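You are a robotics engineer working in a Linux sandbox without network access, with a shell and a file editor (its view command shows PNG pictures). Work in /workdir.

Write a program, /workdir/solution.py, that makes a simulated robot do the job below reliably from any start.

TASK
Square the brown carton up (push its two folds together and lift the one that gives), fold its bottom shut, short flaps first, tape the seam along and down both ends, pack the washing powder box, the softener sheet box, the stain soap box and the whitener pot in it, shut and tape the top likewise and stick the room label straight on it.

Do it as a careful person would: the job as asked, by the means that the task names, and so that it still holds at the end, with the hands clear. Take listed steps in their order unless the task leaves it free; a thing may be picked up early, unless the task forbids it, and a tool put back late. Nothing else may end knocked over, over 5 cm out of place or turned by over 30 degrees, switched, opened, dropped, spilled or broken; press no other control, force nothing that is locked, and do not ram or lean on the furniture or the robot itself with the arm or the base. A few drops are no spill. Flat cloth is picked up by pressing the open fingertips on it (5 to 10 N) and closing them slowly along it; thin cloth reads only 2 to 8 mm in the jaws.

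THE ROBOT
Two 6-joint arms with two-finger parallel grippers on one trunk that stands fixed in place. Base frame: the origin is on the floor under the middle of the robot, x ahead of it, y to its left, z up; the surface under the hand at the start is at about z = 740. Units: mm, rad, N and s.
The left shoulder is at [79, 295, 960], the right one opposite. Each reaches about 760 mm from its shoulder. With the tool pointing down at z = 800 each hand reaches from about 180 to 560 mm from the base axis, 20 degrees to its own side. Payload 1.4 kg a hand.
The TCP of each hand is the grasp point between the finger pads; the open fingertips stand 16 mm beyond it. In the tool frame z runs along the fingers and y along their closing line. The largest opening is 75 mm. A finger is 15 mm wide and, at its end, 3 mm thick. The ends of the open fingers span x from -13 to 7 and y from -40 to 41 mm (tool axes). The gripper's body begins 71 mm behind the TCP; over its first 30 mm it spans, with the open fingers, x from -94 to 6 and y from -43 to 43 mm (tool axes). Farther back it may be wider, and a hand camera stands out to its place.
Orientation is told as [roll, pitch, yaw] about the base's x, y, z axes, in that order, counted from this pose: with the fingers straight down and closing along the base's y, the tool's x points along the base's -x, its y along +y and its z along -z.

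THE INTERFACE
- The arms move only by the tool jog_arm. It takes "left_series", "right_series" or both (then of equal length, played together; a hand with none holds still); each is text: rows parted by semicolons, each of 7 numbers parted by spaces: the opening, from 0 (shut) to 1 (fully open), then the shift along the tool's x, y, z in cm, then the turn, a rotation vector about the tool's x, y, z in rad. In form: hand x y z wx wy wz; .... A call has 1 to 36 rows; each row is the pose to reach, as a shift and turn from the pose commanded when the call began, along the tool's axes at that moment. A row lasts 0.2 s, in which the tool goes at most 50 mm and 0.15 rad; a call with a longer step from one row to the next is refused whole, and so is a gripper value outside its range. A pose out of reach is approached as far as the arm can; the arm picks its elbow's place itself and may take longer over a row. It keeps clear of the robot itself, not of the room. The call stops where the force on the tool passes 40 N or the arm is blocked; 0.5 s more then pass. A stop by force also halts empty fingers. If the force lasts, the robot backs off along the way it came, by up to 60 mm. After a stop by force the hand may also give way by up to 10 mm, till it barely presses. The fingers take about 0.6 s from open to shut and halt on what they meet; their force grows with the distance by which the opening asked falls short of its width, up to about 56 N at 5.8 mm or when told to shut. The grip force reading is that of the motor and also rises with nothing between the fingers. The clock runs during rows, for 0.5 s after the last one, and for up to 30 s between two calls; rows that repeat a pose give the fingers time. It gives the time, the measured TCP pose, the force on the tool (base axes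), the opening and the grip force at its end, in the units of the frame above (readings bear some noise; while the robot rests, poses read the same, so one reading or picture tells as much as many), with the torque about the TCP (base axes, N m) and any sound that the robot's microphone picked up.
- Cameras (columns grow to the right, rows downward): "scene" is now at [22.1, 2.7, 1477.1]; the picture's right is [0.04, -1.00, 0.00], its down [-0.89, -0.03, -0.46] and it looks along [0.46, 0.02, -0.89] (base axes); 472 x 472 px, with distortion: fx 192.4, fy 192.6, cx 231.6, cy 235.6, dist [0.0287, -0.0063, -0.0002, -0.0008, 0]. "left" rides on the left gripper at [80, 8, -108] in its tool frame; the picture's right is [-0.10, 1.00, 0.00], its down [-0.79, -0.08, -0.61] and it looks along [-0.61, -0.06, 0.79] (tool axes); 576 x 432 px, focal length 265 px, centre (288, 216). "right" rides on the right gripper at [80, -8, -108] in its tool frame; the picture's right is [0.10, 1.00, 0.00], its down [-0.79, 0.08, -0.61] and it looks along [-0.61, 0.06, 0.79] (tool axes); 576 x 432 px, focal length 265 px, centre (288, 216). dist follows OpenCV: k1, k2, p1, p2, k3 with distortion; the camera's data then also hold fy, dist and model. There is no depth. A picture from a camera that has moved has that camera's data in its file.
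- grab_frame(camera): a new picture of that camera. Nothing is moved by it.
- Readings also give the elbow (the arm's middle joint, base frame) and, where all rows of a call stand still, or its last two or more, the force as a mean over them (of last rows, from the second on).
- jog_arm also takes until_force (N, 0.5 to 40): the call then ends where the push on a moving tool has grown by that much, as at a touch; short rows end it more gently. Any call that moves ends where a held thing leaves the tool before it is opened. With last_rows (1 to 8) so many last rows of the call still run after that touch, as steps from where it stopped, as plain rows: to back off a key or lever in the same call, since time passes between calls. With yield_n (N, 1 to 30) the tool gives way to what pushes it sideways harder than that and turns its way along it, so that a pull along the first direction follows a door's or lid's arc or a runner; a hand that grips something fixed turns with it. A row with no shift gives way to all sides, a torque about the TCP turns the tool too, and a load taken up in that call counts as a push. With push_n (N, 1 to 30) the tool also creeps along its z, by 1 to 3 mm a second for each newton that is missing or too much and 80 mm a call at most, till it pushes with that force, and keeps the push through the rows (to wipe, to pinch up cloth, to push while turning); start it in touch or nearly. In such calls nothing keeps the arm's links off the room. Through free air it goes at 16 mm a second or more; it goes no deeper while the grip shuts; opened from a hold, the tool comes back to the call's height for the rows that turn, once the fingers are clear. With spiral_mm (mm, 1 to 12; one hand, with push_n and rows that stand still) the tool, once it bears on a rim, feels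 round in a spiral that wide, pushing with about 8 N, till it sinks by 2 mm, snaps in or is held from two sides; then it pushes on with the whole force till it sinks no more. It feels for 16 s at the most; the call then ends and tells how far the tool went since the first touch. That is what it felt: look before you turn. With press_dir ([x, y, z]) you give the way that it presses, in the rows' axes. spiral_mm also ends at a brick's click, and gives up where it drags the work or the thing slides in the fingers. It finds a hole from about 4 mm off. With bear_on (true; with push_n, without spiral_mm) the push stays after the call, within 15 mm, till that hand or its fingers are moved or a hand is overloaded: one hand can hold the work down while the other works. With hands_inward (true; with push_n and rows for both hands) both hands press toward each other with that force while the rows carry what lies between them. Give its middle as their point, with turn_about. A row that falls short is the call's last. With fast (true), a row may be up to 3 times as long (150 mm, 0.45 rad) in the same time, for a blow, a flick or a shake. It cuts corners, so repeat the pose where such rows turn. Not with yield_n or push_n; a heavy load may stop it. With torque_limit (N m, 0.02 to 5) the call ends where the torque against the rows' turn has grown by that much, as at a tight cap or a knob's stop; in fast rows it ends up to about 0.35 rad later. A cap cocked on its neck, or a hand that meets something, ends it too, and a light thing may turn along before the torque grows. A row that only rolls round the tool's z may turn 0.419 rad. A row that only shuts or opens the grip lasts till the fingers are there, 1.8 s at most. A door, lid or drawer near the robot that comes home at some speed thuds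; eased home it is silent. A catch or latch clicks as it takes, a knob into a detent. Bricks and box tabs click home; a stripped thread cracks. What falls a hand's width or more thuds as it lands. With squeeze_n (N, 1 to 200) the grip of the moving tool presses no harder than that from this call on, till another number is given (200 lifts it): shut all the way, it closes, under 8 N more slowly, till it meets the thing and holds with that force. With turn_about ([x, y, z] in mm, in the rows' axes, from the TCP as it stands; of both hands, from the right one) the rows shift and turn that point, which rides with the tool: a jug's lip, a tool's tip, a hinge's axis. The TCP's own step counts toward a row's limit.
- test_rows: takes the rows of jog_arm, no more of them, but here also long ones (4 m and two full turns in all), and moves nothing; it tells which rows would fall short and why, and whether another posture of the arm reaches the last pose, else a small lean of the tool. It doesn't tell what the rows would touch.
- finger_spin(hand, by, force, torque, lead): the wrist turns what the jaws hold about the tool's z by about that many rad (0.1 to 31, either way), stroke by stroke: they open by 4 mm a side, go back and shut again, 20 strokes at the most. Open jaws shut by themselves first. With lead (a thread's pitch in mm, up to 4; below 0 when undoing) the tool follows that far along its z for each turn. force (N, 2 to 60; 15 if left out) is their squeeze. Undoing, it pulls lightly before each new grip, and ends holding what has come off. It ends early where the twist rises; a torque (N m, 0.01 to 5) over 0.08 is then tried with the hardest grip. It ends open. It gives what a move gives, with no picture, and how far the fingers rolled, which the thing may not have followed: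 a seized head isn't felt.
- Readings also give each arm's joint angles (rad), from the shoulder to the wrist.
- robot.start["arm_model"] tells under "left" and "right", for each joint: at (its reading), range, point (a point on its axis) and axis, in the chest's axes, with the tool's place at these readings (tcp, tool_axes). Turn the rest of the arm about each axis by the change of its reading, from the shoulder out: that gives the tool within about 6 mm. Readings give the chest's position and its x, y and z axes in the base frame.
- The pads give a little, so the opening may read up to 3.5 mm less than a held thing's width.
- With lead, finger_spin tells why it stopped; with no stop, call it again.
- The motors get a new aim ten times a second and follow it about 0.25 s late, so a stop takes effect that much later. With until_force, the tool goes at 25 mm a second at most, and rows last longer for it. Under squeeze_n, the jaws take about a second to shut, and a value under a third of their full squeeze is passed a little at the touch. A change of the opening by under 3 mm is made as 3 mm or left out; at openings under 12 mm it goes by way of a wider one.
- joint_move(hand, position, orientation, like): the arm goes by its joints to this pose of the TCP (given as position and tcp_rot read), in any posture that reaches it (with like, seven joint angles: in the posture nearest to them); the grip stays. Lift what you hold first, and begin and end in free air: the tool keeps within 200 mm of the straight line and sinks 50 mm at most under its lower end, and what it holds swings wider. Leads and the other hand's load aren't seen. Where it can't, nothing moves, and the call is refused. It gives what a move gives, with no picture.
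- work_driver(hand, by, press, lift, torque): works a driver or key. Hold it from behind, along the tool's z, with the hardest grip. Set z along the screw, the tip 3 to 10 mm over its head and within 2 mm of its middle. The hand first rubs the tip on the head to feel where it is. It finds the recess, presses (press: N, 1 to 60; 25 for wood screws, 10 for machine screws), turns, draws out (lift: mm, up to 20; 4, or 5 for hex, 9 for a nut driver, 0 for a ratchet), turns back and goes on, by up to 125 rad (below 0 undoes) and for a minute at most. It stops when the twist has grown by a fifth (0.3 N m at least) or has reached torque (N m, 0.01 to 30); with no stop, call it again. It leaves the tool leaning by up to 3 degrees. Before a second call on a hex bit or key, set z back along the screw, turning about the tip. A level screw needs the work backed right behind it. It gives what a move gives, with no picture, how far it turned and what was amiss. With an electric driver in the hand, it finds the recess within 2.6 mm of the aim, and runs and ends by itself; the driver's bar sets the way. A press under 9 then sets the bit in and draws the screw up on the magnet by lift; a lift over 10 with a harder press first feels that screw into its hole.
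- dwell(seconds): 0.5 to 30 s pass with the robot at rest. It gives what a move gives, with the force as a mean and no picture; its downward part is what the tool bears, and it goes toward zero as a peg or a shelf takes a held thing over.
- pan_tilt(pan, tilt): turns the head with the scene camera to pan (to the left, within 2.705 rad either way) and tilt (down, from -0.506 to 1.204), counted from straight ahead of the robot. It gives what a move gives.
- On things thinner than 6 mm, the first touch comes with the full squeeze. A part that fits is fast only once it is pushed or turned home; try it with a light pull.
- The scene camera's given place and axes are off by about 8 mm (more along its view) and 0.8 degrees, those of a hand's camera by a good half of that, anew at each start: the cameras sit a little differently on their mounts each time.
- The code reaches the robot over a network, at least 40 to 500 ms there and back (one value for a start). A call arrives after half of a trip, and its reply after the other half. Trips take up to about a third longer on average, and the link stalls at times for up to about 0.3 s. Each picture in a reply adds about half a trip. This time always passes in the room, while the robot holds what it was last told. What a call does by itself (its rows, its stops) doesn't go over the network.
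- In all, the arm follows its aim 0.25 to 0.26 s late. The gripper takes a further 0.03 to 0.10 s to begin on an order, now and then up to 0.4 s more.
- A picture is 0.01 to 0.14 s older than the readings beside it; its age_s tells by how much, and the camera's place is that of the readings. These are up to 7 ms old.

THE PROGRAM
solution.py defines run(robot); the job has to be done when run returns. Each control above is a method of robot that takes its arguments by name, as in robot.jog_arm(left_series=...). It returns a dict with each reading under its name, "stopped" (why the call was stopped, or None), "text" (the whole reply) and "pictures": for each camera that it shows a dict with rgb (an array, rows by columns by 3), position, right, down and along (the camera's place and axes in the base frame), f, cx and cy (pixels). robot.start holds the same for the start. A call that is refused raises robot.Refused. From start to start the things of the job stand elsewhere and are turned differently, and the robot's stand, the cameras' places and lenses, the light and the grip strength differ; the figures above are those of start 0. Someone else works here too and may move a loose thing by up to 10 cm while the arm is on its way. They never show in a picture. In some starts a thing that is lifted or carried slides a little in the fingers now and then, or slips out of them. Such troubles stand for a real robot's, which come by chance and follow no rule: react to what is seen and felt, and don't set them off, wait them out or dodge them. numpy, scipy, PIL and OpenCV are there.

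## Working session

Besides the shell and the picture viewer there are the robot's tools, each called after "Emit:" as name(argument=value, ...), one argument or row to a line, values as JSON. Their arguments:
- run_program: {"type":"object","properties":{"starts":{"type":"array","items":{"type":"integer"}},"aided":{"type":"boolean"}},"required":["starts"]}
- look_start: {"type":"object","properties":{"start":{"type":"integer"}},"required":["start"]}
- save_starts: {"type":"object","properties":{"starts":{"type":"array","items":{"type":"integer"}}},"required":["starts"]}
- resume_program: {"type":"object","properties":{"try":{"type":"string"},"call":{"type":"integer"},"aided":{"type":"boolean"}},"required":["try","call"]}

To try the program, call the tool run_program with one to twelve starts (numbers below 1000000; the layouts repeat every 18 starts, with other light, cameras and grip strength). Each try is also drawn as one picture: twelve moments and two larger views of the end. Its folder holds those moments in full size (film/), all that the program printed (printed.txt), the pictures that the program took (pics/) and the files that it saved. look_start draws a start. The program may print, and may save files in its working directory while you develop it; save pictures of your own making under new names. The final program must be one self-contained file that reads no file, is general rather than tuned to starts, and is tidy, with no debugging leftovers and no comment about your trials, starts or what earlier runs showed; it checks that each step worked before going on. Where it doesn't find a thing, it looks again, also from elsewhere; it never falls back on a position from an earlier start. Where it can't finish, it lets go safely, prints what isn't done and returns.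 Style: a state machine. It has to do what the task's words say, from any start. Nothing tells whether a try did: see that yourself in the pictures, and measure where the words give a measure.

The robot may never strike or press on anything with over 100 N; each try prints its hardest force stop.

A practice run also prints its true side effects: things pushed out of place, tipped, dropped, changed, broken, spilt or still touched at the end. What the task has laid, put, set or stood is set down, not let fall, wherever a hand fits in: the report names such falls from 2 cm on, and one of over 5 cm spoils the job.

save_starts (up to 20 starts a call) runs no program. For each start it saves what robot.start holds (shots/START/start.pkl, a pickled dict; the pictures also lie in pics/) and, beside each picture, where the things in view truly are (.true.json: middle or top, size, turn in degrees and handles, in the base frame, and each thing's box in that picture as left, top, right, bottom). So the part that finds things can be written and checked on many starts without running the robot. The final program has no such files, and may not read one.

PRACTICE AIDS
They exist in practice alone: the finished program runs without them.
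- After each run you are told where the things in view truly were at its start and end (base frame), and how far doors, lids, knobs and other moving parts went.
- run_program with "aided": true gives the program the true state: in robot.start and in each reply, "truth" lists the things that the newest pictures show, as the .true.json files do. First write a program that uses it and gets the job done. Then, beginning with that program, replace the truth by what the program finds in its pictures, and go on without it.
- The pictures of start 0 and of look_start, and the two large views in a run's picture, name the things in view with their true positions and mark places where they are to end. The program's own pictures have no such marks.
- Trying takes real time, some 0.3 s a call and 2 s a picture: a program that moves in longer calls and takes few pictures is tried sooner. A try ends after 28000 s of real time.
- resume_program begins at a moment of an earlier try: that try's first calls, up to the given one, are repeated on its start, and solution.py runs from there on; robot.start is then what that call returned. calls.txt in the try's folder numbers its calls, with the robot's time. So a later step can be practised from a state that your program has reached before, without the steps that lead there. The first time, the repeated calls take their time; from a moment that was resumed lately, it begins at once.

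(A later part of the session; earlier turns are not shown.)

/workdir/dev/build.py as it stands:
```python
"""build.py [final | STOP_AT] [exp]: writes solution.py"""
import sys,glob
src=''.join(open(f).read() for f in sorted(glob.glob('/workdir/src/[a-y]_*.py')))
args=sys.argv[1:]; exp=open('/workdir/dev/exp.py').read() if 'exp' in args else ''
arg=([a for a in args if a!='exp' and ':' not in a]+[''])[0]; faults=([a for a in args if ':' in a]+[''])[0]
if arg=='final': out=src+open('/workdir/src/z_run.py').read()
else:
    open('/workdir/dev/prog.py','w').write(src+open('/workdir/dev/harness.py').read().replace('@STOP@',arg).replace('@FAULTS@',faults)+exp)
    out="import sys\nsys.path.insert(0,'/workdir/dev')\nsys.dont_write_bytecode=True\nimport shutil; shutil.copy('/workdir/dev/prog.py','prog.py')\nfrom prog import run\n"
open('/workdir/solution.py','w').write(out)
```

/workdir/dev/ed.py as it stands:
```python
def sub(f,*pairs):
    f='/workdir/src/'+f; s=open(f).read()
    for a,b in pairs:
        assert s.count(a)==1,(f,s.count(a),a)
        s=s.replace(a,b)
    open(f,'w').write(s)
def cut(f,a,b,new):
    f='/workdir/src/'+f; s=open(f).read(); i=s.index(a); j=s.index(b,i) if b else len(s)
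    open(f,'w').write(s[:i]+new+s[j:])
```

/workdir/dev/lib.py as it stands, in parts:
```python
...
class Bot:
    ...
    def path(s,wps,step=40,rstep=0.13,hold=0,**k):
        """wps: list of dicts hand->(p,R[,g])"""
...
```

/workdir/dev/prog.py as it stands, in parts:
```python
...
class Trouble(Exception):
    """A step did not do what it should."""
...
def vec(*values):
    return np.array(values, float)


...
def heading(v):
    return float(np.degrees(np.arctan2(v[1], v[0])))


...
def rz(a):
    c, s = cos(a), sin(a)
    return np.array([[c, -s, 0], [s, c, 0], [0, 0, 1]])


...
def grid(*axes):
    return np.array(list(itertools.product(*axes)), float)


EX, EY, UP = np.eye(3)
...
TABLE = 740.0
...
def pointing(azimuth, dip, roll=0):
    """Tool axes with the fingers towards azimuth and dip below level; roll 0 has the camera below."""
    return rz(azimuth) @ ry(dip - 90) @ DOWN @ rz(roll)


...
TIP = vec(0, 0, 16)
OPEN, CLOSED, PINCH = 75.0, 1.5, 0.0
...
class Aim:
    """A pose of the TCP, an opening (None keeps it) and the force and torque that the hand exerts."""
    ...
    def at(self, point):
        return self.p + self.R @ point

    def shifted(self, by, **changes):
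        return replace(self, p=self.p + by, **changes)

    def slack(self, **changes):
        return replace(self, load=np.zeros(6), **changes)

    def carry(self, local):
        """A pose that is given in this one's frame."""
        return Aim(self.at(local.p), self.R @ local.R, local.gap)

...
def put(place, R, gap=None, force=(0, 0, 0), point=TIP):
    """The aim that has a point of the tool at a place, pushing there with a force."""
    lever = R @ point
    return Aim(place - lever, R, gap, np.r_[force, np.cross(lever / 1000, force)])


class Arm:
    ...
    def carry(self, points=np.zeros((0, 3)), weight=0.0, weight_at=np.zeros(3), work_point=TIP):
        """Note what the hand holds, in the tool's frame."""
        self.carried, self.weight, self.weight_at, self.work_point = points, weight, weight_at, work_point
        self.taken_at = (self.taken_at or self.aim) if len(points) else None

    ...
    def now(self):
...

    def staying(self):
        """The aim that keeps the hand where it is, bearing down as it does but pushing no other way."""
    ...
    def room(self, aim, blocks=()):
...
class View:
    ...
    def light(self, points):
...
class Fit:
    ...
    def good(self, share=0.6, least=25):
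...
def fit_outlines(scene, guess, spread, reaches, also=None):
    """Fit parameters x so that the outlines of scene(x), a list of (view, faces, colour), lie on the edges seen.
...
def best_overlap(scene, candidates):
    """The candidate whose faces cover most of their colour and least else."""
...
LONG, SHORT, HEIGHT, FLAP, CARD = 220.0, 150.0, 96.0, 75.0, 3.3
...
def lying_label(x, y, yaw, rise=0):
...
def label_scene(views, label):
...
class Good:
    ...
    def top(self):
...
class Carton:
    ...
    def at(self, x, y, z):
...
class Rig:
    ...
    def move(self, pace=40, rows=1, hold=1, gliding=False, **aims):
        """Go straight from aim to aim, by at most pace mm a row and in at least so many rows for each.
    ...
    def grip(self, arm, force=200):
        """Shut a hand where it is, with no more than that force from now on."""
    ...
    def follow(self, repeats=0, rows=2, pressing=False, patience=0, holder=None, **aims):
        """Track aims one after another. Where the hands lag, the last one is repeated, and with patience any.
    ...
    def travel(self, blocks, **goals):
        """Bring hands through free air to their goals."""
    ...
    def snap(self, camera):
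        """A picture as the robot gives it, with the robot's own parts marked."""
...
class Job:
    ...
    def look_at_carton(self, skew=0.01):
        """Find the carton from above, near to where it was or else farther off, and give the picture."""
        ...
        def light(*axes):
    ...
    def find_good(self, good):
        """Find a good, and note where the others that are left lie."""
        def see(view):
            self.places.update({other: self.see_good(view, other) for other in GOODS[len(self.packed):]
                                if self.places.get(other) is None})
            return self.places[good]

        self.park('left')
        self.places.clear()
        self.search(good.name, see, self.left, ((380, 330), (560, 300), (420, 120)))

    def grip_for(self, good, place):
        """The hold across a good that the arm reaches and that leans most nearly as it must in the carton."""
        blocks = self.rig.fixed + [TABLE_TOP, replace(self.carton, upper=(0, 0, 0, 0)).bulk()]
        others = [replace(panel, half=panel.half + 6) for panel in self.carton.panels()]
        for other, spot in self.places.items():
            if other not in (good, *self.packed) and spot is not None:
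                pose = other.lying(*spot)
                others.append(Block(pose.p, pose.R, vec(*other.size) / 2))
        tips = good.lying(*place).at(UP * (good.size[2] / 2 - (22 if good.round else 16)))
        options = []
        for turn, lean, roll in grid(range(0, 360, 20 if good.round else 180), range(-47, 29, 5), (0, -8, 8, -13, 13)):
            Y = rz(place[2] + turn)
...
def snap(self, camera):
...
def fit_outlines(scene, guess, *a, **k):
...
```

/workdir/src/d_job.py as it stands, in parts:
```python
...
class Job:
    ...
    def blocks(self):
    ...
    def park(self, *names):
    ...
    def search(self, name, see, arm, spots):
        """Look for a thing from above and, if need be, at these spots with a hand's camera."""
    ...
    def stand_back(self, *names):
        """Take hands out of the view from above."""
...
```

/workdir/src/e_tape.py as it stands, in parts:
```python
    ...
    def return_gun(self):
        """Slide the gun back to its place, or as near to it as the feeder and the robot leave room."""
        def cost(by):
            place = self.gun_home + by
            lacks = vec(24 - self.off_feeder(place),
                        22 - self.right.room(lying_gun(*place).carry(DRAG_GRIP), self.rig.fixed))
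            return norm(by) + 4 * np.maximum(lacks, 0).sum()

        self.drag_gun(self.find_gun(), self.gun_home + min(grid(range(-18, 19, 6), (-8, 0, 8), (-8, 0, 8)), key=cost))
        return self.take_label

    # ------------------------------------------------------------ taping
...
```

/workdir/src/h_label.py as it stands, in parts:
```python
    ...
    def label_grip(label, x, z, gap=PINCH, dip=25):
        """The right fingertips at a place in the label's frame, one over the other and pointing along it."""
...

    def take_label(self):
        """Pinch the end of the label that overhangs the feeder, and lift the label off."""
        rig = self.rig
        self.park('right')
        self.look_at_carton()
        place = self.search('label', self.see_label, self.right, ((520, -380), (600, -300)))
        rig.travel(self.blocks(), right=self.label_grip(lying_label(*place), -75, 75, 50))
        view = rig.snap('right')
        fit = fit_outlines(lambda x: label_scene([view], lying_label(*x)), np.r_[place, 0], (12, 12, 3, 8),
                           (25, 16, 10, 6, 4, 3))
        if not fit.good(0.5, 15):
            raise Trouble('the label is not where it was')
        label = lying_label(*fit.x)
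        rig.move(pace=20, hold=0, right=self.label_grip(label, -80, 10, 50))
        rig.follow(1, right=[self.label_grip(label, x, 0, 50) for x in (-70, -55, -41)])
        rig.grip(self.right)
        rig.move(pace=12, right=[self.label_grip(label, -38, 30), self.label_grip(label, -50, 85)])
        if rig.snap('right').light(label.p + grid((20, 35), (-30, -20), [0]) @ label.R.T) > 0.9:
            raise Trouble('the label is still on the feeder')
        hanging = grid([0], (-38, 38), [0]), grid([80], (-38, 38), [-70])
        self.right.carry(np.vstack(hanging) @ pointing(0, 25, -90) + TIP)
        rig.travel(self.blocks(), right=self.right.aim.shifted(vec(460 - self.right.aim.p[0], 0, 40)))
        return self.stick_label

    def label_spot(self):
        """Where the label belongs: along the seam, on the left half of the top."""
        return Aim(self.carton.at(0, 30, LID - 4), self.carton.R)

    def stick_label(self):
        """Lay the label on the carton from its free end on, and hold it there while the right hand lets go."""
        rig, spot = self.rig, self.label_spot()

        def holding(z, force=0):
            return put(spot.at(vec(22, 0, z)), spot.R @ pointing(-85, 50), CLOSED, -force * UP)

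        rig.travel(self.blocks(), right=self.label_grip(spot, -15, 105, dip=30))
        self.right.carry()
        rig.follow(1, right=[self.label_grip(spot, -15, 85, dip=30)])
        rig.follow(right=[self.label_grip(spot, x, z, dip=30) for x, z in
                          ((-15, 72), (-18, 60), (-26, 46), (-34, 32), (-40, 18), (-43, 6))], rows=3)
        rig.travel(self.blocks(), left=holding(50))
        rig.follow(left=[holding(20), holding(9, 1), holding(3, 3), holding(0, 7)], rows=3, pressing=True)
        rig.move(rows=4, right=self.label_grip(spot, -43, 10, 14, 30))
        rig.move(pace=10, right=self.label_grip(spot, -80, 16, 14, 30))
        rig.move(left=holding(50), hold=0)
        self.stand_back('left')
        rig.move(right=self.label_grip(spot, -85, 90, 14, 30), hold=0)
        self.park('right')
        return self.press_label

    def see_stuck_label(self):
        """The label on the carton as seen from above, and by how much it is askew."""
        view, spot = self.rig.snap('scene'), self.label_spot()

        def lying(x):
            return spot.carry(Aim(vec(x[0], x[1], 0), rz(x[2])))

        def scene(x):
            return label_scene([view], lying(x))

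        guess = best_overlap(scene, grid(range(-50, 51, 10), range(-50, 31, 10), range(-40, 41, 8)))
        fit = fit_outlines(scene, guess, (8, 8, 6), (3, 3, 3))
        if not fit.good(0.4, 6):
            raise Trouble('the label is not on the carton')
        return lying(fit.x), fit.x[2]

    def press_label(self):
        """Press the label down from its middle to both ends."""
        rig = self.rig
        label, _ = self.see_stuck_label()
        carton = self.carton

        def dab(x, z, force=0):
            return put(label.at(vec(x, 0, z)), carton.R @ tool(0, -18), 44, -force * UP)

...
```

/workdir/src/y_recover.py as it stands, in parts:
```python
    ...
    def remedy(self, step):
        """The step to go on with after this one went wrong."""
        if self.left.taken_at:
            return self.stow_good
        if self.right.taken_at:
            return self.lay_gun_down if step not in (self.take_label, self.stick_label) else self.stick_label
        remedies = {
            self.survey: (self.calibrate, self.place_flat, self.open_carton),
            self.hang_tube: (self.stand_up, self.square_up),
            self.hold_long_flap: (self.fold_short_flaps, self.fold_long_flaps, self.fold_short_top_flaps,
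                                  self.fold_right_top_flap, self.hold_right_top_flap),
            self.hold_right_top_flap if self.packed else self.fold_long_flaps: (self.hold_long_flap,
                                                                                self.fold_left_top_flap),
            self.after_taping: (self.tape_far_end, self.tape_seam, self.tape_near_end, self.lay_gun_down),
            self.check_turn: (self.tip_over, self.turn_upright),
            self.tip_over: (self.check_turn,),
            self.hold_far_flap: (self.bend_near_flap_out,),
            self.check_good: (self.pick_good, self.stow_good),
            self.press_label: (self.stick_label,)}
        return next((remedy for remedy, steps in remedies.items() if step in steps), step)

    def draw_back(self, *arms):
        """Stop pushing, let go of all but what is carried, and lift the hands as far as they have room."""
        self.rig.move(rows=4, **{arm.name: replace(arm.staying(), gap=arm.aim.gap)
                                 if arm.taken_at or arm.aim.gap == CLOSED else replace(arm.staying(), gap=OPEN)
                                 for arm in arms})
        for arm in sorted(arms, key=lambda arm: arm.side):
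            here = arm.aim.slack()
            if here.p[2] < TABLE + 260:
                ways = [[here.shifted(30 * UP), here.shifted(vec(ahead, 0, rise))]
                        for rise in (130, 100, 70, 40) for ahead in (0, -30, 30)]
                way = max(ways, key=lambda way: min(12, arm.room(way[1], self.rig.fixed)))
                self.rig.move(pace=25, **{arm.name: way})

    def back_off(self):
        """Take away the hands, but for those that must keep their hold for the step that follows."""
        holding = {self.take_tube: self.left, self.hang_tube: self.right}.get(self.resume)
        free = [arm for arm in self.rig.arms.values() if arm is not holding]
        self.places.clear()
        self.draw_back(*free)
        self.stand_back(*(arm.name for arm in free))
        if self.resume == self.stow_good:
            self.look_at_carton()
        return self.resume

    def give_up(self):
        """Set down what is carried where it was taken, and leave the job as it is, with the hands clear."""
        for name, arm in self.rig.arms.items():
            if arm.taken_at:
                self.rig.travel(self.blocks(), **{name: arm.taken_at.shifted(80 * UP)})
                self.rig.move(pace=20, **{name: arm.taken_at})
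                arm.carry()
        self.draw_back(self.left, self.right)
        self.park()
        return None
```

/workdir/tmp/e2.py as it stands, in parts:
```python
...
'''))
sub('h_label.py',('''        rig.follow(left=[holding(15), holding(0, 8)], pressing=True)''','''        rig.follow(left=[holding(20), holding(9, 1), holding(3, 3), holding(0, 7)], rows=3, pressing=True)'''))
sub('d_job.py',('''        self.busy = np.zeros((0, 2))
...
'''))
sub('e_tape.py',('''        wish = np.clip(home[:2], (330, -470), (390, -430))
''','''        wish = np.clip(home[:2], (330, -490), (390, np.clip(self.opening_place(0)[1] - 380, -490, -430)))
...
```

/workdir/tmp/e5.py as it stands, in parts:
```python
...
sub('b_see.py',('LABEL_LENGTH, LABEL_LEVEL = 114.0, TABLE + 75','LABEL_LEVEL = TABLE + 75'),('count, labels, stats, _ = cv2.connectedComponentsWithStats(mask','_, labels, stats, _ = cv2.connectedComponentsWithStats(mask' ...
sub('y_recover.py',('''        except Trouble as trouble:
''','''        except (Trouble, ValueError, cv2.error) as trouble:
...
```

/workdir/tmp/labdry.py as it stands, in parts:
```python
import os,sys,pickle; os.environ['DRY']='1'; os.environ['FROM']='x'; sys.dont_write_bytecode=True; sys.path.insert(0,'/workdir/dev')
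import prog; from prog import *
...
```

```bash
cd /workdir; cat > tmp/e.py <<'E'
import sys; sys.path.insert(0,'/workdir/dev')
from ed import *
sub('e_tape.py',("        return self.take_label\n","        return self.straighten_carton\n"))
cut('h_label.py',"    def take_label(self):","    def label_spot",'''    def straighten_carton(self):
        """Push the carton's near end to the right, until the right hand can reach along its top."""
        for _ in range(4):
            self.park()
            self.look_at_carton()
            carton = self.carton
            depth = min(40, max(carton.at(-200, 0, 0)[1] - 30, -4.8 * (carton.yaw + 14)) / 1.8)
            if depth < 18:
                break
            way = [put(carton.at(-75, SHORT / 2 + out, up), pointing(carton.yaw / 2 - 80, 40), CLOSED)
                   for out, up in ((30, 80), (25, 10), (-depth, 10))]
            self.rig.travel(self.blocks(), left=way[0])
            self.rig.move(pace=15, left=way[1:] + way[1::-1])
            self.carton = replace(carton, centre=carton.at(0, -depth / 2, 0), R=rz(depth / 3) @ carton.R)
        return self.take_label

    def take_label(self):
        """Pinch the end of the label that overhangs the feeder, and lift the label off."""
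        rig = self.rig
        place = self.search('label', self.see_label, self.right, ((520, -380), (600, -300)))
        rig.travel(self.blocks(), right=self.label_grip(lying_label(*place), -75, 75, 50))
        view = rig.snap('right')
        fit = fit_outlines(lambda x: label_scene([view], lying_label(*x)), np.r_[place, 0], (12, 12, 3, 8),
                           (25, 16, 10, 6, 4, 3))
        if not fit.good(0.5, 15):
            raise Trouble('the label is not where it was')
        label = lying_label(*fit.x)
        rig.move(pace=20, hold=0, right=self.label_grip(label, -80, 10, 50))
        rig.follow(1, right=[self.label_grip(label, x, 0, 50) for x in (-70, -56, -44)])
        rig.move(rows=6, hold=0, gliding=True, right=self.label_grip(label, -44, 2, 14).shifted(self.right.extra))
        hanging = grid([0], (-38, 38), [0]), grid([80], (-38, 38), [-70])
        self.right.carry(np.vstack(hanging) @ pointing(0, 25, -90) + TIP)
        rig.grip(self.right)
        rig.move(pace=12, right=[self.label_grip(label, -40, 30), self.label_grip(label, -50, 85)])
        if rig.snap('right').light(label.p + grid((20, 35), (-30, -20), [0]) @ label.R.T) > 0.9:
            self.right.carry()
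            raise Trouble('the label is still on the feeder')
        rig.travel(self.blocks(), right=self.right.aim.shifted(vec(460 - self.right.aim.p[0], 0, 40)))
        return self.stick_label

''')
cut('h_label.py',"        rig.travel(self.blocks(), right=self.label_grip(spot, -15, 105","        return self.press_label",'''        self.park('left')
        rig.travel(self.blocks(), right=self.label_grip(spot, -17, 105, dip=30))
        rig.follow(1, right=[self.label_grip(spot, -17, 85, dip=30)])
        rig.follow(right=[self.label_grip(spot, x, z, dip=30) for x, z in
                          ((-17, 72), (-20, 60), (-28, 46), (-36, 32), (-42, 18), (-45, 6))], rows=3)
        self.right.carry()
        with suppress(Trouble):
            rig.travel(self.blocks(), left=holding(50))
            rig.follow(left=[holding(20), holding(9, 1), holding(3, 3), holding(0, 7)], rows=3, pressing=True)
        rig.move(rows=4, right=self.label_grip(spot, -45, 10, 14, 30))
        rig.move(pace=10, right=self.label_grip(spot, -78, 16, 14, 30))
        rig.move(left=self.left.aim.shifted(50 * UP).slack(), hold=0)
        self.stand_back('left')
        rig.move(right=self.label_grip(spot, -80, 80, 14, 30), hold=0)
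''')
cut('h_label.py',"    def see_stuck_label","        def dab(",'''    def see_stuck_label(self):
        """The label on the carton as seen from above, or None."""
        self.park()
        view, spot = self.look_at_carton(), self.label_spot()

        def lying(x):
            return spot.carry(Aim(vec(x[0], x[1], 0), rz(x[2])))

        def scene(x):
            return label_scene([view], lying(x))

        guess = best_overlap(scene, grid(range(-50, 51, 10), range(-50, 31, 10), range(-40, 41, 8)))
        fit = fit_outlines(scene, guess, (8, 8, 6), (3, 3, 3))
        return lying(fit.x) if fit.good(0.4, 6) else None

    def press_label(self):
        """Press the label down from its middle to both ends."""
        rig, label, carton = self.rig, self.see_stuck_label(), self.carton
        if label is None:
            return self.take_label

''')
sub('h_label.py',("""        self.park()
        self.look_at_carton()
        if abs(self.see_stuck_label()[1]) < 10:
""","""        label = self.see_stuck_label()
        if label and abs(heading(label.R[:, 0]) - self.carton.yaw) < 10:
"""))
sub('y_recover.py',("self.press_label: (self.stick_label,)}","self.press_label: (self.take_label, self.stick_label)}"))
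E
python tmp/e.py; python dev/build.py; python tmp/labdry.py; cat src/h_label.py | sed -n '/def see_stuck/,$p'
```

```text
(400, -10, -20) arms 42 2303 ik 0.14 1066 plat 39 2303 
(375, 0, -30) arms 8 2303 ik -0.40 2306 plat 28 2303 
[('1066', 538), ('2294', 165), ('2295', 165), ('2296', 165), ('2296', 163), ('2296', 157), ('2296', 151), ('2296', 149), ('2296', 149), ('2300', 47), ('2301', 43), ('2301', 41), ('2301', 40), ('2301', 39), ('2302', 36), ('2303', 8), ('2304', 11), ('1267', 17), ('2306', 33)]
(380, -40, -30) arms 16 2303 ik -0.02 2306 plat 30 2303 
(385, 20, -22) arms 17 2303 ik -0.03 2306 plat 31 2303 
(410, -50, -15) arms 46 2302 ik 0.14 1066 plat 37 2303 
(400, 20, -35) arms 183 2295 ik -0.57 2295 plat 56 2295 something is in the way of a hand
(420, -20, -10) arms 46 2302 ik 0.14 1066 plat 37 2303 
(365, -20, -20) arms 44 2303 ik 0.14 1066 plat 21 2303 
    def see_stuck_label(self):
        """The label on the carton as seen from above, or None."""
        self.park()
        view, spot = self.look_at_carton(), self.label_spot()

        def lying(x):
            return spot.carry(Aim(vec(x[0], x[1], 0), rz(x[2])))

        def scene(x):
            return label_scene([view], lying(x))

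        guess = best_overlap(scene, grid(range(-50, 51, 10), range(-50, 31, 10), range(-40, 41, 8)))
        fit = fit_outlines(scene, guess, (8, 8, 6), (3, 3, 3))
        return lying(fit.x) if fit.good(0.4, 6) else None

    def press_label(self):
        """Press the label down from its middle to both ends."""
        rig, label, carton = self.rig, self.see_stuck_label(), self.carton
        if label is None:
            return self.take_label

        def dab(x, z, force=0):
            return put(label.at(vec(x, 0, z)), carton.R @ tool(0, -18), 44, -force * UP)

        rig.travel(self.blocks(), left=dab(0, 60))
        for x in (0, 22, 44, -22, -44):
            rig.follow(left=[dab(x, 22)])
            rig.follow(left=[dab(x, 0, 6)], rows=3, pressing=True)
            rig.move(left=dab(x, 22), hold=0)
        rig.move(left=dab(x, 70), hold=0)
        label = self.see_stuck_label()
        if label and abs(heading(label.R[:, 0]) - self.carton.yaw) < 10:
            self.finish('sticking the label on straight')
        return None
```

```bash
cd /workdir; cat > tmp/e.py <<'E'
import sys; sys.path.insert(0,'/workdir/dev')
from ed import *
sub('h_label.py',("        for _ in range(4):\n            self.park()","        for pushes in itertools.count():\n            self.park()"),
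("            if depth < 18:\n                break\n","            if depth < 18 or pushes == 3:\n                return self.take_label\n"),
("R=rz(depth / 3) @ carton.R)\n        return self.take_label\n","R=rz(depth / 3) @ carton.R)\n"))
cut('y_recover.py',"        self.rig.move(rows=4, **{arm.name: replace(arm.staying()","    def back_off",'''        self.rig.move(rows=4, **{arm.name: replace(arm.now(), gap=arm.aim.gap if arm.taken_at or arm.aim.gap == CLOSED
                                                   else OPEN) for arm in arms})
        for arm in sorted(arms, key=lambda arm: arm.side):
            here = arm.aim
            if here.p[2] < TABLE + 260:
                ways = [[here.shifted(30 * UP), here.shifted(vec(ahead, 0, rise))]
                        for rise in (130, 100, 70, 40) for ahead in (0, -30, 30)]
                way = max(ways, key=lambda way: min(12, arm.room(way[1], self.rig.fixed)))
                with suppress(Trouble):
                    self.rig.move(pace=25, **{arm.name: way})

''')
E
python tmp/e.py; python dev/build.py; python - <<'E'
import cv2,numpy as np,glob
ims=[cv2.imread(f'/workdir/shots/{n}/pics/000_scene.png') if glob.glob(f'/workdir/shots/{n}/pics/000_scene.png') else cv2.imread(glob.glob(f'/workdir/shots/{n}/pics/*scene.png')[0]) for n in (70,1009,0)]
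cv2.imwrite('/workdir/tmp/o.png',np.hstack(ims))
E
cat tmp/scan.py | head -40
```

```text
import sys; sys.path.insert(0,'/workdir/tmp'); from cal import *
st=pickle.load(open('/workdir/shots/0/start.pkl','rb'))
class R: start=st
j=Job(R); fixed=[PLATFORM,MAST,Block(vec(540,-60,740)+ry(40)@vec(40,0,160),ry(40),vec(40,270,170))]
for name,C,path in (('bottom',Carton(vec(390,-35,STANDING),LEVEL),FOLD_FROM_UPRIGHT),('top',Carton(vec(420,-20,TABLE+LID),rz(-15)),FOLD_FROM_OUTSIDE)):
    j.carton=C; L=[j.left.balls(j.over_flap(NEAR,i,u,g,l,6,f)) for i,u,g,l,f in path]; out=[]
    for roll,pitch,along in grid((0,10,20,30),(-35,-25,-15,-5),(0,35,60,85)):
        def over(up,gap): return put(C.flap_point(RIGHT,0,0,along)+C.R@rx(roll)@UP*up,C.R@rx(roll)@tool(0,pitch),gap)
        a=over(45,0); B=j.right.balls(a)
        out.append((round(min(ball_gap(B,l) for l in L)),round(min(j.right.room(x,fixed) for x in (a,over(105,75)))),roll,pitch,along))
    print(name,sorted([tuple(map(int,o)) for o in out],key=lambda o:(o[2],-min(o[0]-30,o[1])))[0:64:16],sorted([tuple(map(int,o)) for o in out],key=lambda o:-min(o[0]-40,o[1]))[:8])
```

View /workdir/tmp/o.png

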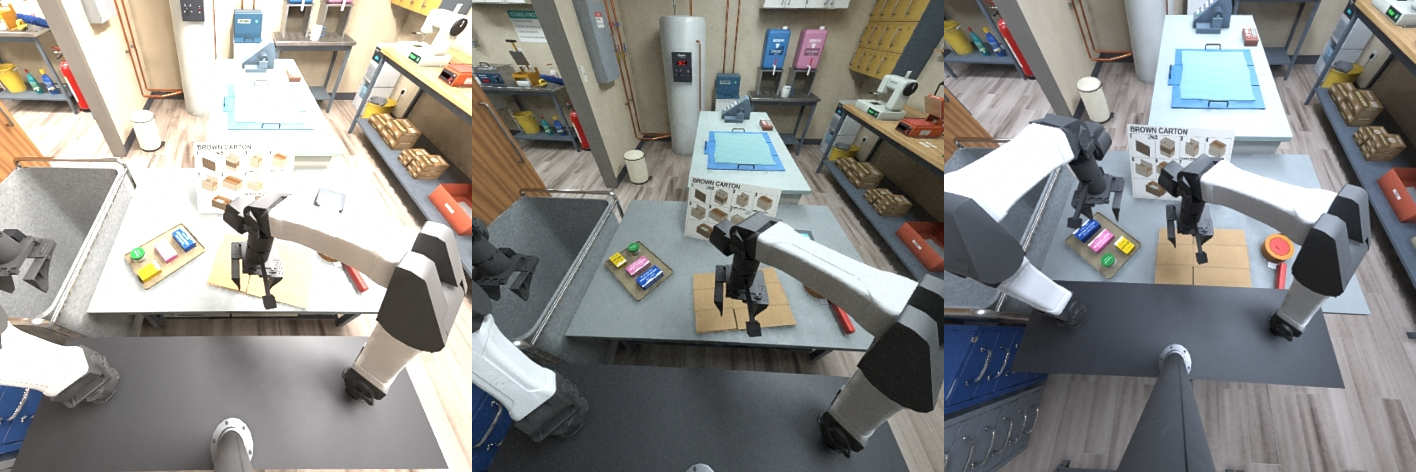

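Emit:
run_program(
  starts=[72,73,74,75,77,78,82,85,86,87,88,89],
  aided=true,
)

```text
start 72: the program ran to its end; ended at 1461 s after 712 calls; force stops 0; side effects: none; picture: runs/143_start72/film.png
truly, at the start (base frame, mm): brown carton middle [308.0, -19.0, 742.0], turned -90.0 degrees; washing powder box middle [401.0, 391.0, 760.0], turned 145.0 degrees; brown carton inside top [266.0, -19.0, 818.0], turned -90.0 degrees; softener sheet box middle [352.0, 321.0, 757.0], turned 145.0 degrees; stain soap box middle [335.0, 222.0, 757.0], turned 145.0 degrees; whitener pot middle [264.0, 271.0, 764.0], turned 145.0 degrees; room label middle [550.0, -365.0, 815.0], turned -108.0 degrees; brown carton left bottom flap middle [226.0, 17.0, 748.0], turned to 0.0 degrees (shut 90.0, open 0.0); brown carton left wall middle [308.0, 16.0, 748.0], turned to 2.0 degrees (shut 90.0, open 0.0); brown carton front bottom flap middle [222.0, -18.0, 742.0], turned to 0.0 degrees (shut 90.0, open 0.0); brown carton left top flap middle [391.0, 16.0, 748.0], turned to 0.0 degrees (shut 90.0, open 0.0); brown carton front top flap middle [395.0, -19.0, 742.0], turned to 0.0 degrees (shut 90.0, open 0.0); brown carton back bottom flap middle [221.0, -168.0, 751.0], turned to 0.0 degrees (shut 90.0, open 0.0); brown carton back wall middle [307.0, -169.0, 751.0], turned to 178.0 degrees (shut 90.0, open 0.0); brown carton back top flap middle [394.0, -169.0, 751.0], turned to 0.0 degrees (shut 90.0, open 0.0); goods tray middle [350.0, 319.0, 746.0], turned 145.0 degrees
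truly, at the end (base frame, mm): brown carton middle [410.0, 51.0, 790.0], turned -15.0 degrees; washing powder box middle [383.0, 14.0, 762.0], turned 167.0 degrees; softener sheet box middle [370.0, -56.0, 759.0], turned 169.0 degrees; stain soap box middle [373.0, -54.0, 785.0], turned 79.0 degrees; whitener pot middle [389.0, 12.0, 798.0], turned 178.0 degrees; room label middle [405.0, 5.0, 840.0], turned -106.0 degrees; red tape gun middle [318.0, -380.0, 769.0], turned -26.0 degrees; goods tray middle [350.0, 319.0, 746.0], turned 145.0 degrees; label feeder middle [575.0, -373.0, 777.0], turned -108.0 degrees
truly, parts that move: brown carton left bottom flap turns from 90 (shut) to 0 (open) degrees: 0 at the start, -18.7 to 158.5 on the way, 89.7 at the end; brown carton left wall turns from 90 (shut) to 0 (open) degrees: 2 at the start, 2 to 135 on the way, 88 at the end; brown carton front bottom flap turns from 90 (shut) to 0 (open) degrees: 0 at the start, -13.1 to 90.6 on the way, 90 at the end; brown carton left top flap turns from 90 (shut) to 0 (open) degrees: 0 at the start, -100.2 to 115.8 on the way, 90 at the end; brown carton front top flap turns from 90 (shut) to 0 (open) degrees: 0 at the start, -2.3 to 90.4 on the way, 90.3 at the end; brown carton back bottom flap turns from 90 (shut) to 0 (open) degrees: 0 at the start, -1.1 to 90.5 on the way, 90 at the end; brown carton back wall turns from 90 (shut) to 0 (open) degrees: 178 at the start, 45 to 178 on the way, 92 at the end; brown carton back top flap turns from 90 (shut) to 0 (open) degrees: 0 at the start, 0 to 90.3 on the way, 90.2 at the end
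pick_good: the stain soap box is not in the hand
pick_good: the whitener pot is not in the hand
stick_label@669 press_label@689 end@712 clock 1460 real 2027 F(410,51,790) y-15 t90 room l[405,5,840] y-106 t0 [839,840] TODO 0

start 73: the program ran to its end; ended at 1266 s after 671 calls; force stops 1, the hardest at 40 N; side effects: none; picture: runs/143_start73/film.png
truly, at the start (base frame, mm): washing powder box middle [496.0, 240.0, 760.0], turned -41.0 degrees; brown carton inside top [380.0, -67.0, 818.0], turned -83.0 degrees; softener sheet box middle [551.0, 305.0, 757.0], turned -41.0 degrees; stain soap box middle [577.0, 402.0, 757.0], turned -41.0 degrees; whitener pot middle [643.0, 346.0, 764.0], turned -41.0 degrees; room label middle [680.0, -435.0, 815.0], turned -94.0 degrees; brown carton left bottom flap middle [336.0, -37.0, 748.0], turned to 0.0 degrees (shut 90.0, open 0.0); brown carton front bottom flap middle [337.0, -72.0, 742.0], turned to 0.0 degrees (shut 90.0, open 0.0); brown carton left wall middle [418.0, -27.0, 748.0], turned to 2.0 degrees (shut 90.0, open 0.0); brown carton back bottom flap middle [355.0, -221.0, 751.0], turned to 0.0 degrees (shut 90.0, open 0.0); brown carton back wall middle [441.0, -210.0, 751.0], turned to 178.0 degrees (shut 90.0, open 0.0); brown carton left top flap middle [499.0, -16.0, 748.0], turned to 0.0 degrees (shut 90.0, open 0.0); brown carton front top flap middle [508.0, -50.0, 742.0], turned to 0.0 degrees (shut 90.0, open 0.0); brown carton back top flap middle [527.0, -199.0, 751.0], turned to 0.0 degrees (shut 90.0, open 0.0); goods tray middle [553.0, 307.0, 746.0], turned -41.0 degrees
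truly, at the end (base frame, mm): brown carton middle [413.0, 53.0, 790.0], turned -9.0 degrees; washing powder box middle [401.0, 14.0, 763.0], turned -9.0 degrees; brown carton inside top [401.0, -22.0, 748.0], turned -9.0 degrees; softener sheet box middle [388.0, -52.0, 760.0], turned -10.0 degrees; stain soap box middle [386.0, -48.0, 786.0], turned -100.0 degrees; whitener pot middle [394.0, 15.0, 799.0], turned -18.0 degrees; room label middle [409.0, 7.0, 840.0], turned -100.0 degrees; red tape gun middle [455.0, -471.0, 769.0], turned 4.0 degrees; goods tray middle [553.0, 307.0, 746.0], turned -41.0 degrees
truly, parts that move: brown carton left bottom flap turns from 90 (shut) to 0 (open) degrees: 0 at the start, -18.5 to 149.5 on the way, 89.7 at the end; brown carton front bottom flap turns from 90 (shut) to 0 (open) degrees: 0 at the start, -14.8 to 90.4 on the way, 90 at the end; brown carton left wall turns from 90 (shut) to 0 (open) degrees: 2 at the start, 2 to 135 on the way, 87.4 at the end; brown carton back bottom flap turns from 90 (shut) to 0 (open) degrees: 0 at the start, -0.5 to 90.4 on the way, 90 at the end; brown carton back wall turns from 90 (shut) to 0 (open) degrees: 178 at the start, 45 to 178 on the way, 92.6 at the end; brown carton left top flap turns from 90 (shut) to 0 (open) degrees: 0 at the start, -102.5 to 100.3 on the way, 90 at the end; brown carton front top flap turns from 90 (shut) to 0 (open) degrees: 0 at the start, -1.5 to 90.4 on the way, 90.3 at the end; brown carton back top flap turns from 90 (shut) to 0 (open) degrees: 0 at the start, -0.2 to 90.4 on the way, 90.2 at the end
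take_label: the arm was stopped: stopped in row 2 (right hand): the force on the tool passed its limit at 40 N (the readings are from after the stop); the commanded pose is now the measured one
stick_label@629 press_label@648 end@671 clock 1266 real 1806 F(413,53,790) y-9 t90 room l[409,7,840] y-100 t0 [839,840] TODO 0

start 74: the program ran to its end; ended at 1446 s after 682 calls; force stops 0; side effects: none; picture: runs/143_start74/film.png
truly, at the start (base frame, mm): brown carton middle [336.0, -58.0, 742.0], turned -65.0 degrees; washing powder box middle [423.0, 281.0, 760.0], turned 121.0 degrees; brown carton inside top [298.0, -75.0, 818.0], turned -65.0 degrees; softener sheet box middle [350.0, 237.0, 757.0], turned 121.0 degrees; stain soap box middle [294.0, 154.0, 757.0], turned 121.0 degrees; whitener pot middle [250.0, 227.0, 764.0], turned 121.0 degrees; room label middle [631.0, -426.0, 815.0], turned -95.0 degrees; brown carton left wall middle [321.0, -26.0, 748.0], turned to 2.0 degrees (shut 90.0, open 0.0); brown carton left bottom flap middle [247.0, -60.0, 748.0], turned to 0.0 degrees (shut 90.0, open 0.0); brown carton front bottom flap middle [258.0, -94.0, 742.0], turned to 0.0 degrees (shut 90.0, open 0.0); brown carton left top flap middle [396.0, 9.0, 748.0], turned to 0.0 degrees (shut 90.0, open 0.0); brown carton front top flap middle [414.0, -22.0, 742.0], turned to 0.0 degrees (shut 90.0, open 0.0); brown carton back wall middle [399.0, -194.0, 751.0], turned to 178.0 degrees (shut 90.0, open 0.0); brown carton back bottom flap middle [321.0, -230.0, 751.0], turned to 0.0 degrees (shut 90.0, open 0.0); brown carton back top flap middle [477.0, -158.0, 751.0], turned to 0.0 degrees (shut 90.0, open 0.0); goods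 tray middle [347.0, 236.0, 746.0], turned 121.0 degrees
truly, at the end (base frame, mm): brown carton middle [410.0, 32.0, 790.0], turned -16.0 degrees; washing powder box middle [385.0, -4.0, 762.0], turned 164.0 degrees; softener sheet box middle [368.0, -73.0, 759.0], turned 167.0 degrees; stain soap box middle [370.0, -69.0, 785.0], turned 78.0 degrees; whitener pot middle [385.0, -3.0, 798.0], turned 156.0 degrees; room label middle [405.0, -19.0, 840.0], turned -106.0 degrees; red tape gun middle [367.0, -467.0, 769.0], turned 15.0 degrees; goods tray middle [347.0, 240.0, 746.0], turned 120.0 degrees; brown carton back wall middle [373.0, -117.0, 790.0], turned to 92.6 degrees (shut 90.0, open 0.0)
truly, parts that move: brown carton left wall turns from 90 (shut) to 0 (open) degrees: 2 at the start, 2 to 135 on the way, 87.4 at the end; brown carton left bottom flap turns from 90 (shut) to 0 (open) degrees: 0 at the start, -19.1 to 153.2 on the way, 89.7 at the end; brown carton front bottom flap turns from 90 (shut) to 0 (open) degrees: 0 at the start, -14.2 to 90.4 on the way, 90 at the end; brown carton left top flap turns from 90 (shut) to 0 (open) degrees: 0 at the start, -98 to 100.2 on the way, 90 at the end; brown carton front top flap turns from 90 (shut) to 0 (open) degrees: 0 at the start, -1.4 to 90.4 on the way, 90.3 at the end; brown carton back wall turns from 90 (shut) to 0 (open) degrees: 178 at the start, 45 to 178 on the way, 92.6 at the end; brown carton back bottom flap turns from 90 (shut) to 0 (open) degrees: 0 at the start, -2.2 to 90.4 on the way, 90 at the end; brown carton back top flap turns from 90 (shut) to 0 (open) degrees: 0 at the start, 0 to 90.3 on the way, 90.2 at the end
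stick_label@638 press_label@659 end@682 clock 1446 real 2066 mid(391,-42,790) y-16 t90 room l[405,-19,840] y-106 t0 [839,840] TODO 0

start 75: the program ran to its end; ended at 1413 s after 690 calls; force stops 0; side effects: none; picture: runs/143_start75/film.png
truly, at the start (base frame, mm): washing powder box middle [410.0, 239.0, 760.0], turned 102.0 degrees; brown carton inside top [335.0, -33.0, 818.0], turned -86.0 degrees; softener sheet box middle [327.0, 221.0, 757.0], turned 102.0 degrees; stain soap box middle [247.0, 159.0, 757.0], turned 102.0 degrees; whitener pot middle [229.0, 243.0, 764.0], turned 102.0 degrees; room label middle [620.0, -360.0, 815.0], turned -88.0 degrees; red tape gun middle [395.0, -366.0, 769.0], turned -12.0 degrees; brown carton right bottom flap middle [306.0, -220.0, 744.0], turned to -0.0 degrees (shut 90.0, open 0.0); brown carton back bottom flap middle [300.0, -186.0, 751.0], turned to 0.0 degrees (shut 90.0, open 0.0); brown carton right wall middle [389.0, -216.0, 744.0], turned to 2.0 degrees (shut 90.0, open 0.0); brown carton back wall middle [386.0, -180.0, 751.0], turned to 178.0 degrees (shut 90.0, open 0.0); goods tray middle [324.0, 220.0, 746.0], turned 102.0 degrees; brown carton back top flap middle [473.0, -175.0, 751.0], turned to 0.0 degrees (shut 90.0, open 0.0); label feeder middle [646.0, -359.0, 777.0], turned -88.0 degrees
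truly, at the end (base frame, mm): brown carton middle [419.0, 70.0, 790.0], turned -18.0 degrees; washing powder box middle [398.0, 36.0, 763.0], turned 161.0 degrees; brown carton inside top [394.0, -3.0, 748.0], turned -18.0 degrees; softener sheet box middle [372.0, -29.0, 759.0], turned 162.0 degrees; stain soap box middle [386.0, -29.0, 784.0], turned 72.0 degrees; whitener pot middle [402.0, 35.0, 799.0], turned 133.0 degrees; room label middle [407.0, 27.0, 840.0], turned -110.0 degrees; red tape gun middle [397.0, -367.0, 769.0], turned -12.0 degrees; goods tray middle [324.0, 220.0, 746.0], turned 102.0 degrees
truly, parts that move: brown carton right bottom flap turns from 90 (shut) to 0 (open) degrees: -0 at the start, -0 to 157.1 on the way, 89.7 at the end; brown carton back bottom flap turns from 90 (shut) to 0 (open) degrees: 0 at the start, -1.5 to 90.7 on the way, 90 at the end; brown carton right wall turns from 90 (shut) to 0 (open) degrees: 2 at the start, 2 to 135 on the way, 89.6 at the end; brown carton back wall turns from 90 (shut) to 0 (open) degrees: 178 at the start, 45 to 178 on the way, 90.4 at the end; brown carton back top flap turns from 90 (shut) to 0 (open) degrees: 0 at the start, 0 to 90.3 on the way, 90.2 at the end; brown carton left wall turns from 90 (shut) to 0 (open) degrees: 2 at the start, 2 to 135 on the way, 89.6 at the end; brown carton left bottom flap turns from 90 (shut) to 0 (open) degrees: 0 at the start, -18.9 to 156.5 on the way, 89.7 at the end; brown carton front bottom flap turns from 90 (shut) to 0 (open) degrees: 0 at the start, -13 to 90.7 on the way, 90 at the end
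pick_good: the softener sheet box is not in the hand
stick_label@647 press_label@668 end@690 clock 1412 real 2040 F(419,70,790) y-18 t90 room l[407,27,840] y-110 t0 [839,840] TODO 0

start 77: the program ran to its end; ended at 1324 s after 655 calls; force stops 0; side effects: none; picture: runs/143_start77/film.png
truly, at the start (base frame, mm): brown carton middle [438.0, 42.0, 742.0], turned -90.0 degrees; washing powder box middle [526.0, 293.0, 760.0], turned -87.0 degrees; brown carton inside top [396.0, 42.0, 818.0], turned -90.0 degrees; softener sheet box middle [611.0, 298.0, 757.0], turned -87.0 degrees; stain soap box middle [699.0, 347.0, 757.0], turned -87.0 degrees; whitener pot middle [704.0, 261.0, 764.0], turned -87.0 degrees; room label middle [691.0, -411.0, 815.0], turned -71.0 degrees; brown carton back bottom flap middle [350.0, -107.0, 751.0], turned to 0.0 degrees (shut 90.0, open 0.0); brown carton front bottom flap middle [352.0, 43.0, 742.0], turned to 0.0 degrees (shut 90.0, open 0.0); brown carton left bottom flap middle [356.0, 78.0, 748.0], turned to 0.0 degrees (shut 90.0, open 0.0); brown carton back wall middle [437.0, -108.0, 751.0], turned to 178.0 degrees (shut 90.0, open 0.0); brown carton left wall middle [438.0, 77.0, 748.0], turned to 2.0 degrees (shut 90.0, open 0.0); brown carton back top flap middle [523.0, -109.0, 751.0], turned to 0.0 degrees (shut 90.0, open 0.0); brown carton left top flap middle [521.0, 76.0, 748.0], turned to 0.0 degrees (shut 90.0, open 0.0); brown carton front top flap middle [524.0, 41.0, 742.0], turned to 0.0 degrees (shut 90.0, open 0.0); goods tray middle [614.0, 298.0, 746.0], turned -87.0 degrees
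truly, at the end (base frame, mm): brown carton middle [431.0, 65.0, 790.0], turned -19.0 degrees; washing powder box middle [409.0, 30.0, 763.0], turned -20.0 degrees; brown carton inside top [407.0, -7.0, 748.0], turned -19.0 degrees; softener sheet box middle [389.0, -39.0, 760.0], turned -19.0 degrees; stain soap box middle [380.0, -30.0, 786.0], turned -115.0 degrees; whitener pot middle [392.0, 28.0, 799.0], turned -108.0 degrees; room label middle [423.0, 17.0, 840.0], turned -110.0 degrees; red tape gun middle [456.0, -425.0, 769.0], turned 21.0 degrees
truly, parts that move: brown carton back bottom flap turns from 90 (shut) to 0 (open) degrees: 0 at the start, -2 to 90.4 on the way, 90 at the end; brown carton front bottom flap turns from 90 (shut) to 0 (open) degrees: 0 at the start, -13.7 to 90.4 on the way, 90 at the end; brown carton left bottom flap turns from 90 (shut) to 0 (open) degrees: 0 at the start, -18.6 to 151.3 on the way, 89.7 at the end; brown carton back wall turns from 90 (shut) to 0 (open) degrees: 178 at the start, 45 to 178 on the way, 91.4 at the end; brown carton left wall turns from 90 (shut) to 0 (open) degrees: 2 at the start, 2 to 135 on the way, 88.6 at the end; brown carton back top flap turns from 90 (shut) to 0 (open) degrees: 0 at the start, 0 to 90.4 on the way, 90.2 at the end; brown carton left top flap turns from 90 (shut) to 0 (open) degrees: 0 at the start, -99.5 to 100.3 on the way, 90 at the end; brown carton front top flap turns from 90 (shut) to 0 (open) degrees: 0 at the start, -1.5 to 90.4 on the way, 90.3 at the end
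stick_label@613 press_label@633 end@655 clock 1324 real 1920 F(431,65,790) y-19 t90 room l[423,17,840] y-110 t0 [839,840] TODO 0

start 78: the program ran to its end; ended at 1361 s after 735 calls; force stops 0; side effects: none; picture: runs/143_start78/film.png
truly, at the start (base frame, mm): brown carton middle [427.0, 5.0, 742.0], turned -79.0 degrees; washing powder box middle [561.0, 439.0, 760.0], turned 159.0 degrees; brown carton inside top [386.0, -3.0, 818.0], turned -79.0 degrees; softener sheet box middle [530.0, 360.0, 757.0], turned 159.0 degrees; stain soap box middle [537.0, 259.0, 757.0], turned 159.0 degrees; whitener pot middle [457.0, 290.0, 764.0], turned 159.0 degrees; room label middle [658.0, -393.0, 815.0], turned -113.0 degrees; brown carton left bottom flap middle [340.0, 23.0, 748.0], turned to 0.0 degrees (shut 90.0, open 0.0); brown carton front bottom flap middle [343.0, -12.0, 742.0], turned to 0.0 degrees (shut 90.0, open 0.0); brown carton back bottom flap middle [373.0, -159.0, 751.0], turned to 0.0 degrees (shut 90.0, open 0.0); brown carton left wall middle [420.0, 40.0, 748.0], turned to 2.0 degrees (shut 90.0, open 0.0); brown carton left top flap middle [501.0, 56.0, 748.0], turned to 0.0 degrees (shut 90.0, open 0.0); goods tray middle [529.0, 357.0, 746.0], turned 159.0 degrees; brown carton back wall middle [457.0, -142.0, 751.0], turned to 178.0 degrees (shut 90.0, open 0.0); brown carton front top flap middle [512.0, 23.0, 742.0], turned to 0.0 degrees (shut 90.0, open 0.0); brown carton back top flap middle [542.0, -124.0, 751.0], turned to 0.0 degrees (shut 90.0, open 0.0)
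truly, at the end (base frame, mm): brown carton middle [428.0, 33.0, 790.0], turned -16.0 degrees; washing powder box middle [405.0, -4.0, 763.0], turned 167.0 degrees; softener sheet box middle [387.0, -70.0, 759.0], turned 164.0 degrees; stain soap box middle [391.0, -68.0, 785.0], turned 74.0 degrees; whitener pot middle [400.0, -2.0, 799.0], turned 170.0 degrees; room label middle [420.0, -15.0, 840.0], turned -108.0 degrees; red tape gun middle [397.0, -333.0, 769.0], turned 7.0 degrees; goods tray middle [529.0, 357.0, 746.0], turned 159.0 degrees
truly, parts that move: brown carton left bottom flap turns from 90 (shut) to 0 (open) degrees: 0 at the start, -18.5 to 154.1 on the way, 89.7 at the end; brown carton front bottom flap turns from 90 (shut) to 0 (open) degrees: 0 at the start, -14.3 to 90.3 on the way, 90 at the end; brown carton back bottom flap turns from 90 (shut) to 0 (open) degrees: 0 at the start, -1.8 to 90.3 on the way, 90 at the end; brown carton left wall turns from 90 (shut) to 0 (open) degrees: 2 at the start, 2 to 135 on the way, 87.4 at the end; brown carton left top flap turns from 90 (shut) to 0 (open) degrees: 0 at the start, -99.5 to 100.3 on the way, 90 at the end; brown carton back wall turns from 90 (shut) to 0 (open) degrees: 178 at the start, 45 to 178 on the way, 92.6 at the end; brown carton front top flap turns from 90 (shut) to 0 (open) degrees: 0 at the start, -2.4 to 90.4 on the way, 90.3 at the end; brown carton back top flap turns from 90 (shut) to 0 (open) degrees: 0 at the start, -0.1 to 90.3 on the way, 90.2 at the end
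pick_good: the whitener pot is not in the hand
take_label: the label is not to be seen
stick_label@692 press_label@712 end@735 clock 1361 real 1952 F(428,33,790) y-16 t90 room l[420,-15,840] y-108 t0 [839,840] TODO 0

start 82: the program ran to its end; ended at 1051 s after 467 calls; force stops 0; side effects: none; picture: runs/143_start82/film.png
truly, at the start (base frame, mm): brown carton middle [440.0, -88.0, 742.0], turned -70.0 degrees; washing powder box middle [458.0, 327.0, 760.0], turned -125.0 degrees; brown carton inside top [401.0, -102.0, 818.0], turned -70.0 degrees; softener sheet box middle [528.0, 278.0, 757.0], turned -125.0 degrees; stain soap box middle [627.0, 260.0, 757.0], turned -125.0 degrees; whitener pot middle [577.0, 190.0, 764.0], turned -125.0 degrees; room label middle [722.0, -501.0, 815.0], turned -92.0 degrees; brown carton left bottom flap middle [351.0, -84.0, 748.0], turned to 0.0 degrees (shut 90.0, open 0.0); brown carton front bottom flap middle [359.0, -118.0, 742.0], turned to 0.0 degrees (shut 90.0, open 0.0); brown carton back bottom flap middle [412.0, -258.0, 751.0], turned to 0.0 degrees (shut 90.0, open 0.0); brown carton left wall middle [428.0, -55.0, 748.0], turned to 2.0 degrees (shut 90.0, open 0.0); brown carton back wall middle [493.0, -228.0, 751.0], turned to 178.0 degrees (shut 90.0, open 0.0); brown carton left top flap middle [505.0, -26.0, 748.0], turned to 0.0 degrees (shut 90.0, open 0.0); brown carton front top flap middle [521.0, -57.0, 742.0], turned to 0.0 degrees (shut 90.0, open 0.0); brown carton back top flap middle [574.0, -198.0, 751.0], turned to 0.0 degrees (shut 90.0, open 0.0); goods tray middle [530.0, 276.0, 746.0], turned -125.0 degrees
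truly, at the end (base frame, mm): brown carton middle [430.0, 53.0, 790.0], turned -20.0 degrees; washing powder box middle [404.0, 19.0, 762.0], turned 161.0 degrees; brown carton inside top [403.0, -19.0, 748.0], turned -20.0 degrees; softener sheet box middle [385.0, -46.0, 759.0], turned 160.0 degrees; stain soap box middle [601.0, 238.0, 757.0], turned -136.0 degrees; whitener pot middle [577.0, 190.0, 764.0], turned -125.0 degrees; room label middle [722.0, -501.0, 815.0], turned -92.0 degrees; red tape gun middle [377.0, -479.0, 769.0], turned 45.0 degrees; goods tray middle [530.0, 276.0, 746.0], turned -125.0 degrees; brown carton back top flap middle [383.0, -93.0, 876.0], turned to 1.0 degrees (shut 90.0, open 0.0)
truly, parts that move: brown carton left bottom flap turns from 90 (shut) to 0 (open) degrees: 0 at the start, -18.2 to 153.3 on the way, 89.9 at the end; brown carton front bottom flap turns from 90 (shut) to 0 (open) degrees: 0 at the start, -13.9 to 90.5 on the way, 90.2 at the end; brown carton back bottom flap turns from 90 (shut) to 0 (open) degrees: 0 at the start, -0.3 to 90.5 on the way, 90.2 at the end; brown carton left wall turns from 90 (shut) to 0 (open) degrees: 2 at the start, 2 to 135 on the way, 87.4 at the end; brown carton back wall turns from 90 (shut) to 0 (open) degrees: 178 at the start, 45 to 178 on the way, 92.6 at the end; brown carton left top flap turns from 90 (shut) to 0 (open) degrees: 0 at the start, -99.8 to 0.4 on the way, -57.4 at the end; brown carton front top flap turns from 90 (shut) to 0 (open) degrees: 0 at the start, -1.1 to 3.7 on the way, 0.2 at the end; brown carton back top flap turns from 90 (shut) to 0 (open) degrees: 0 at the start, -0.5 to 1.9 on the way, 1 at the end
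pick_good: the stain soap box is not in the hand
pick_good: the stain soap box is out of reach
pick_good: the stain soap box is out of reach
pick_good: the stain soap box is out of reach
pick_good: the stain soap box is out of reach
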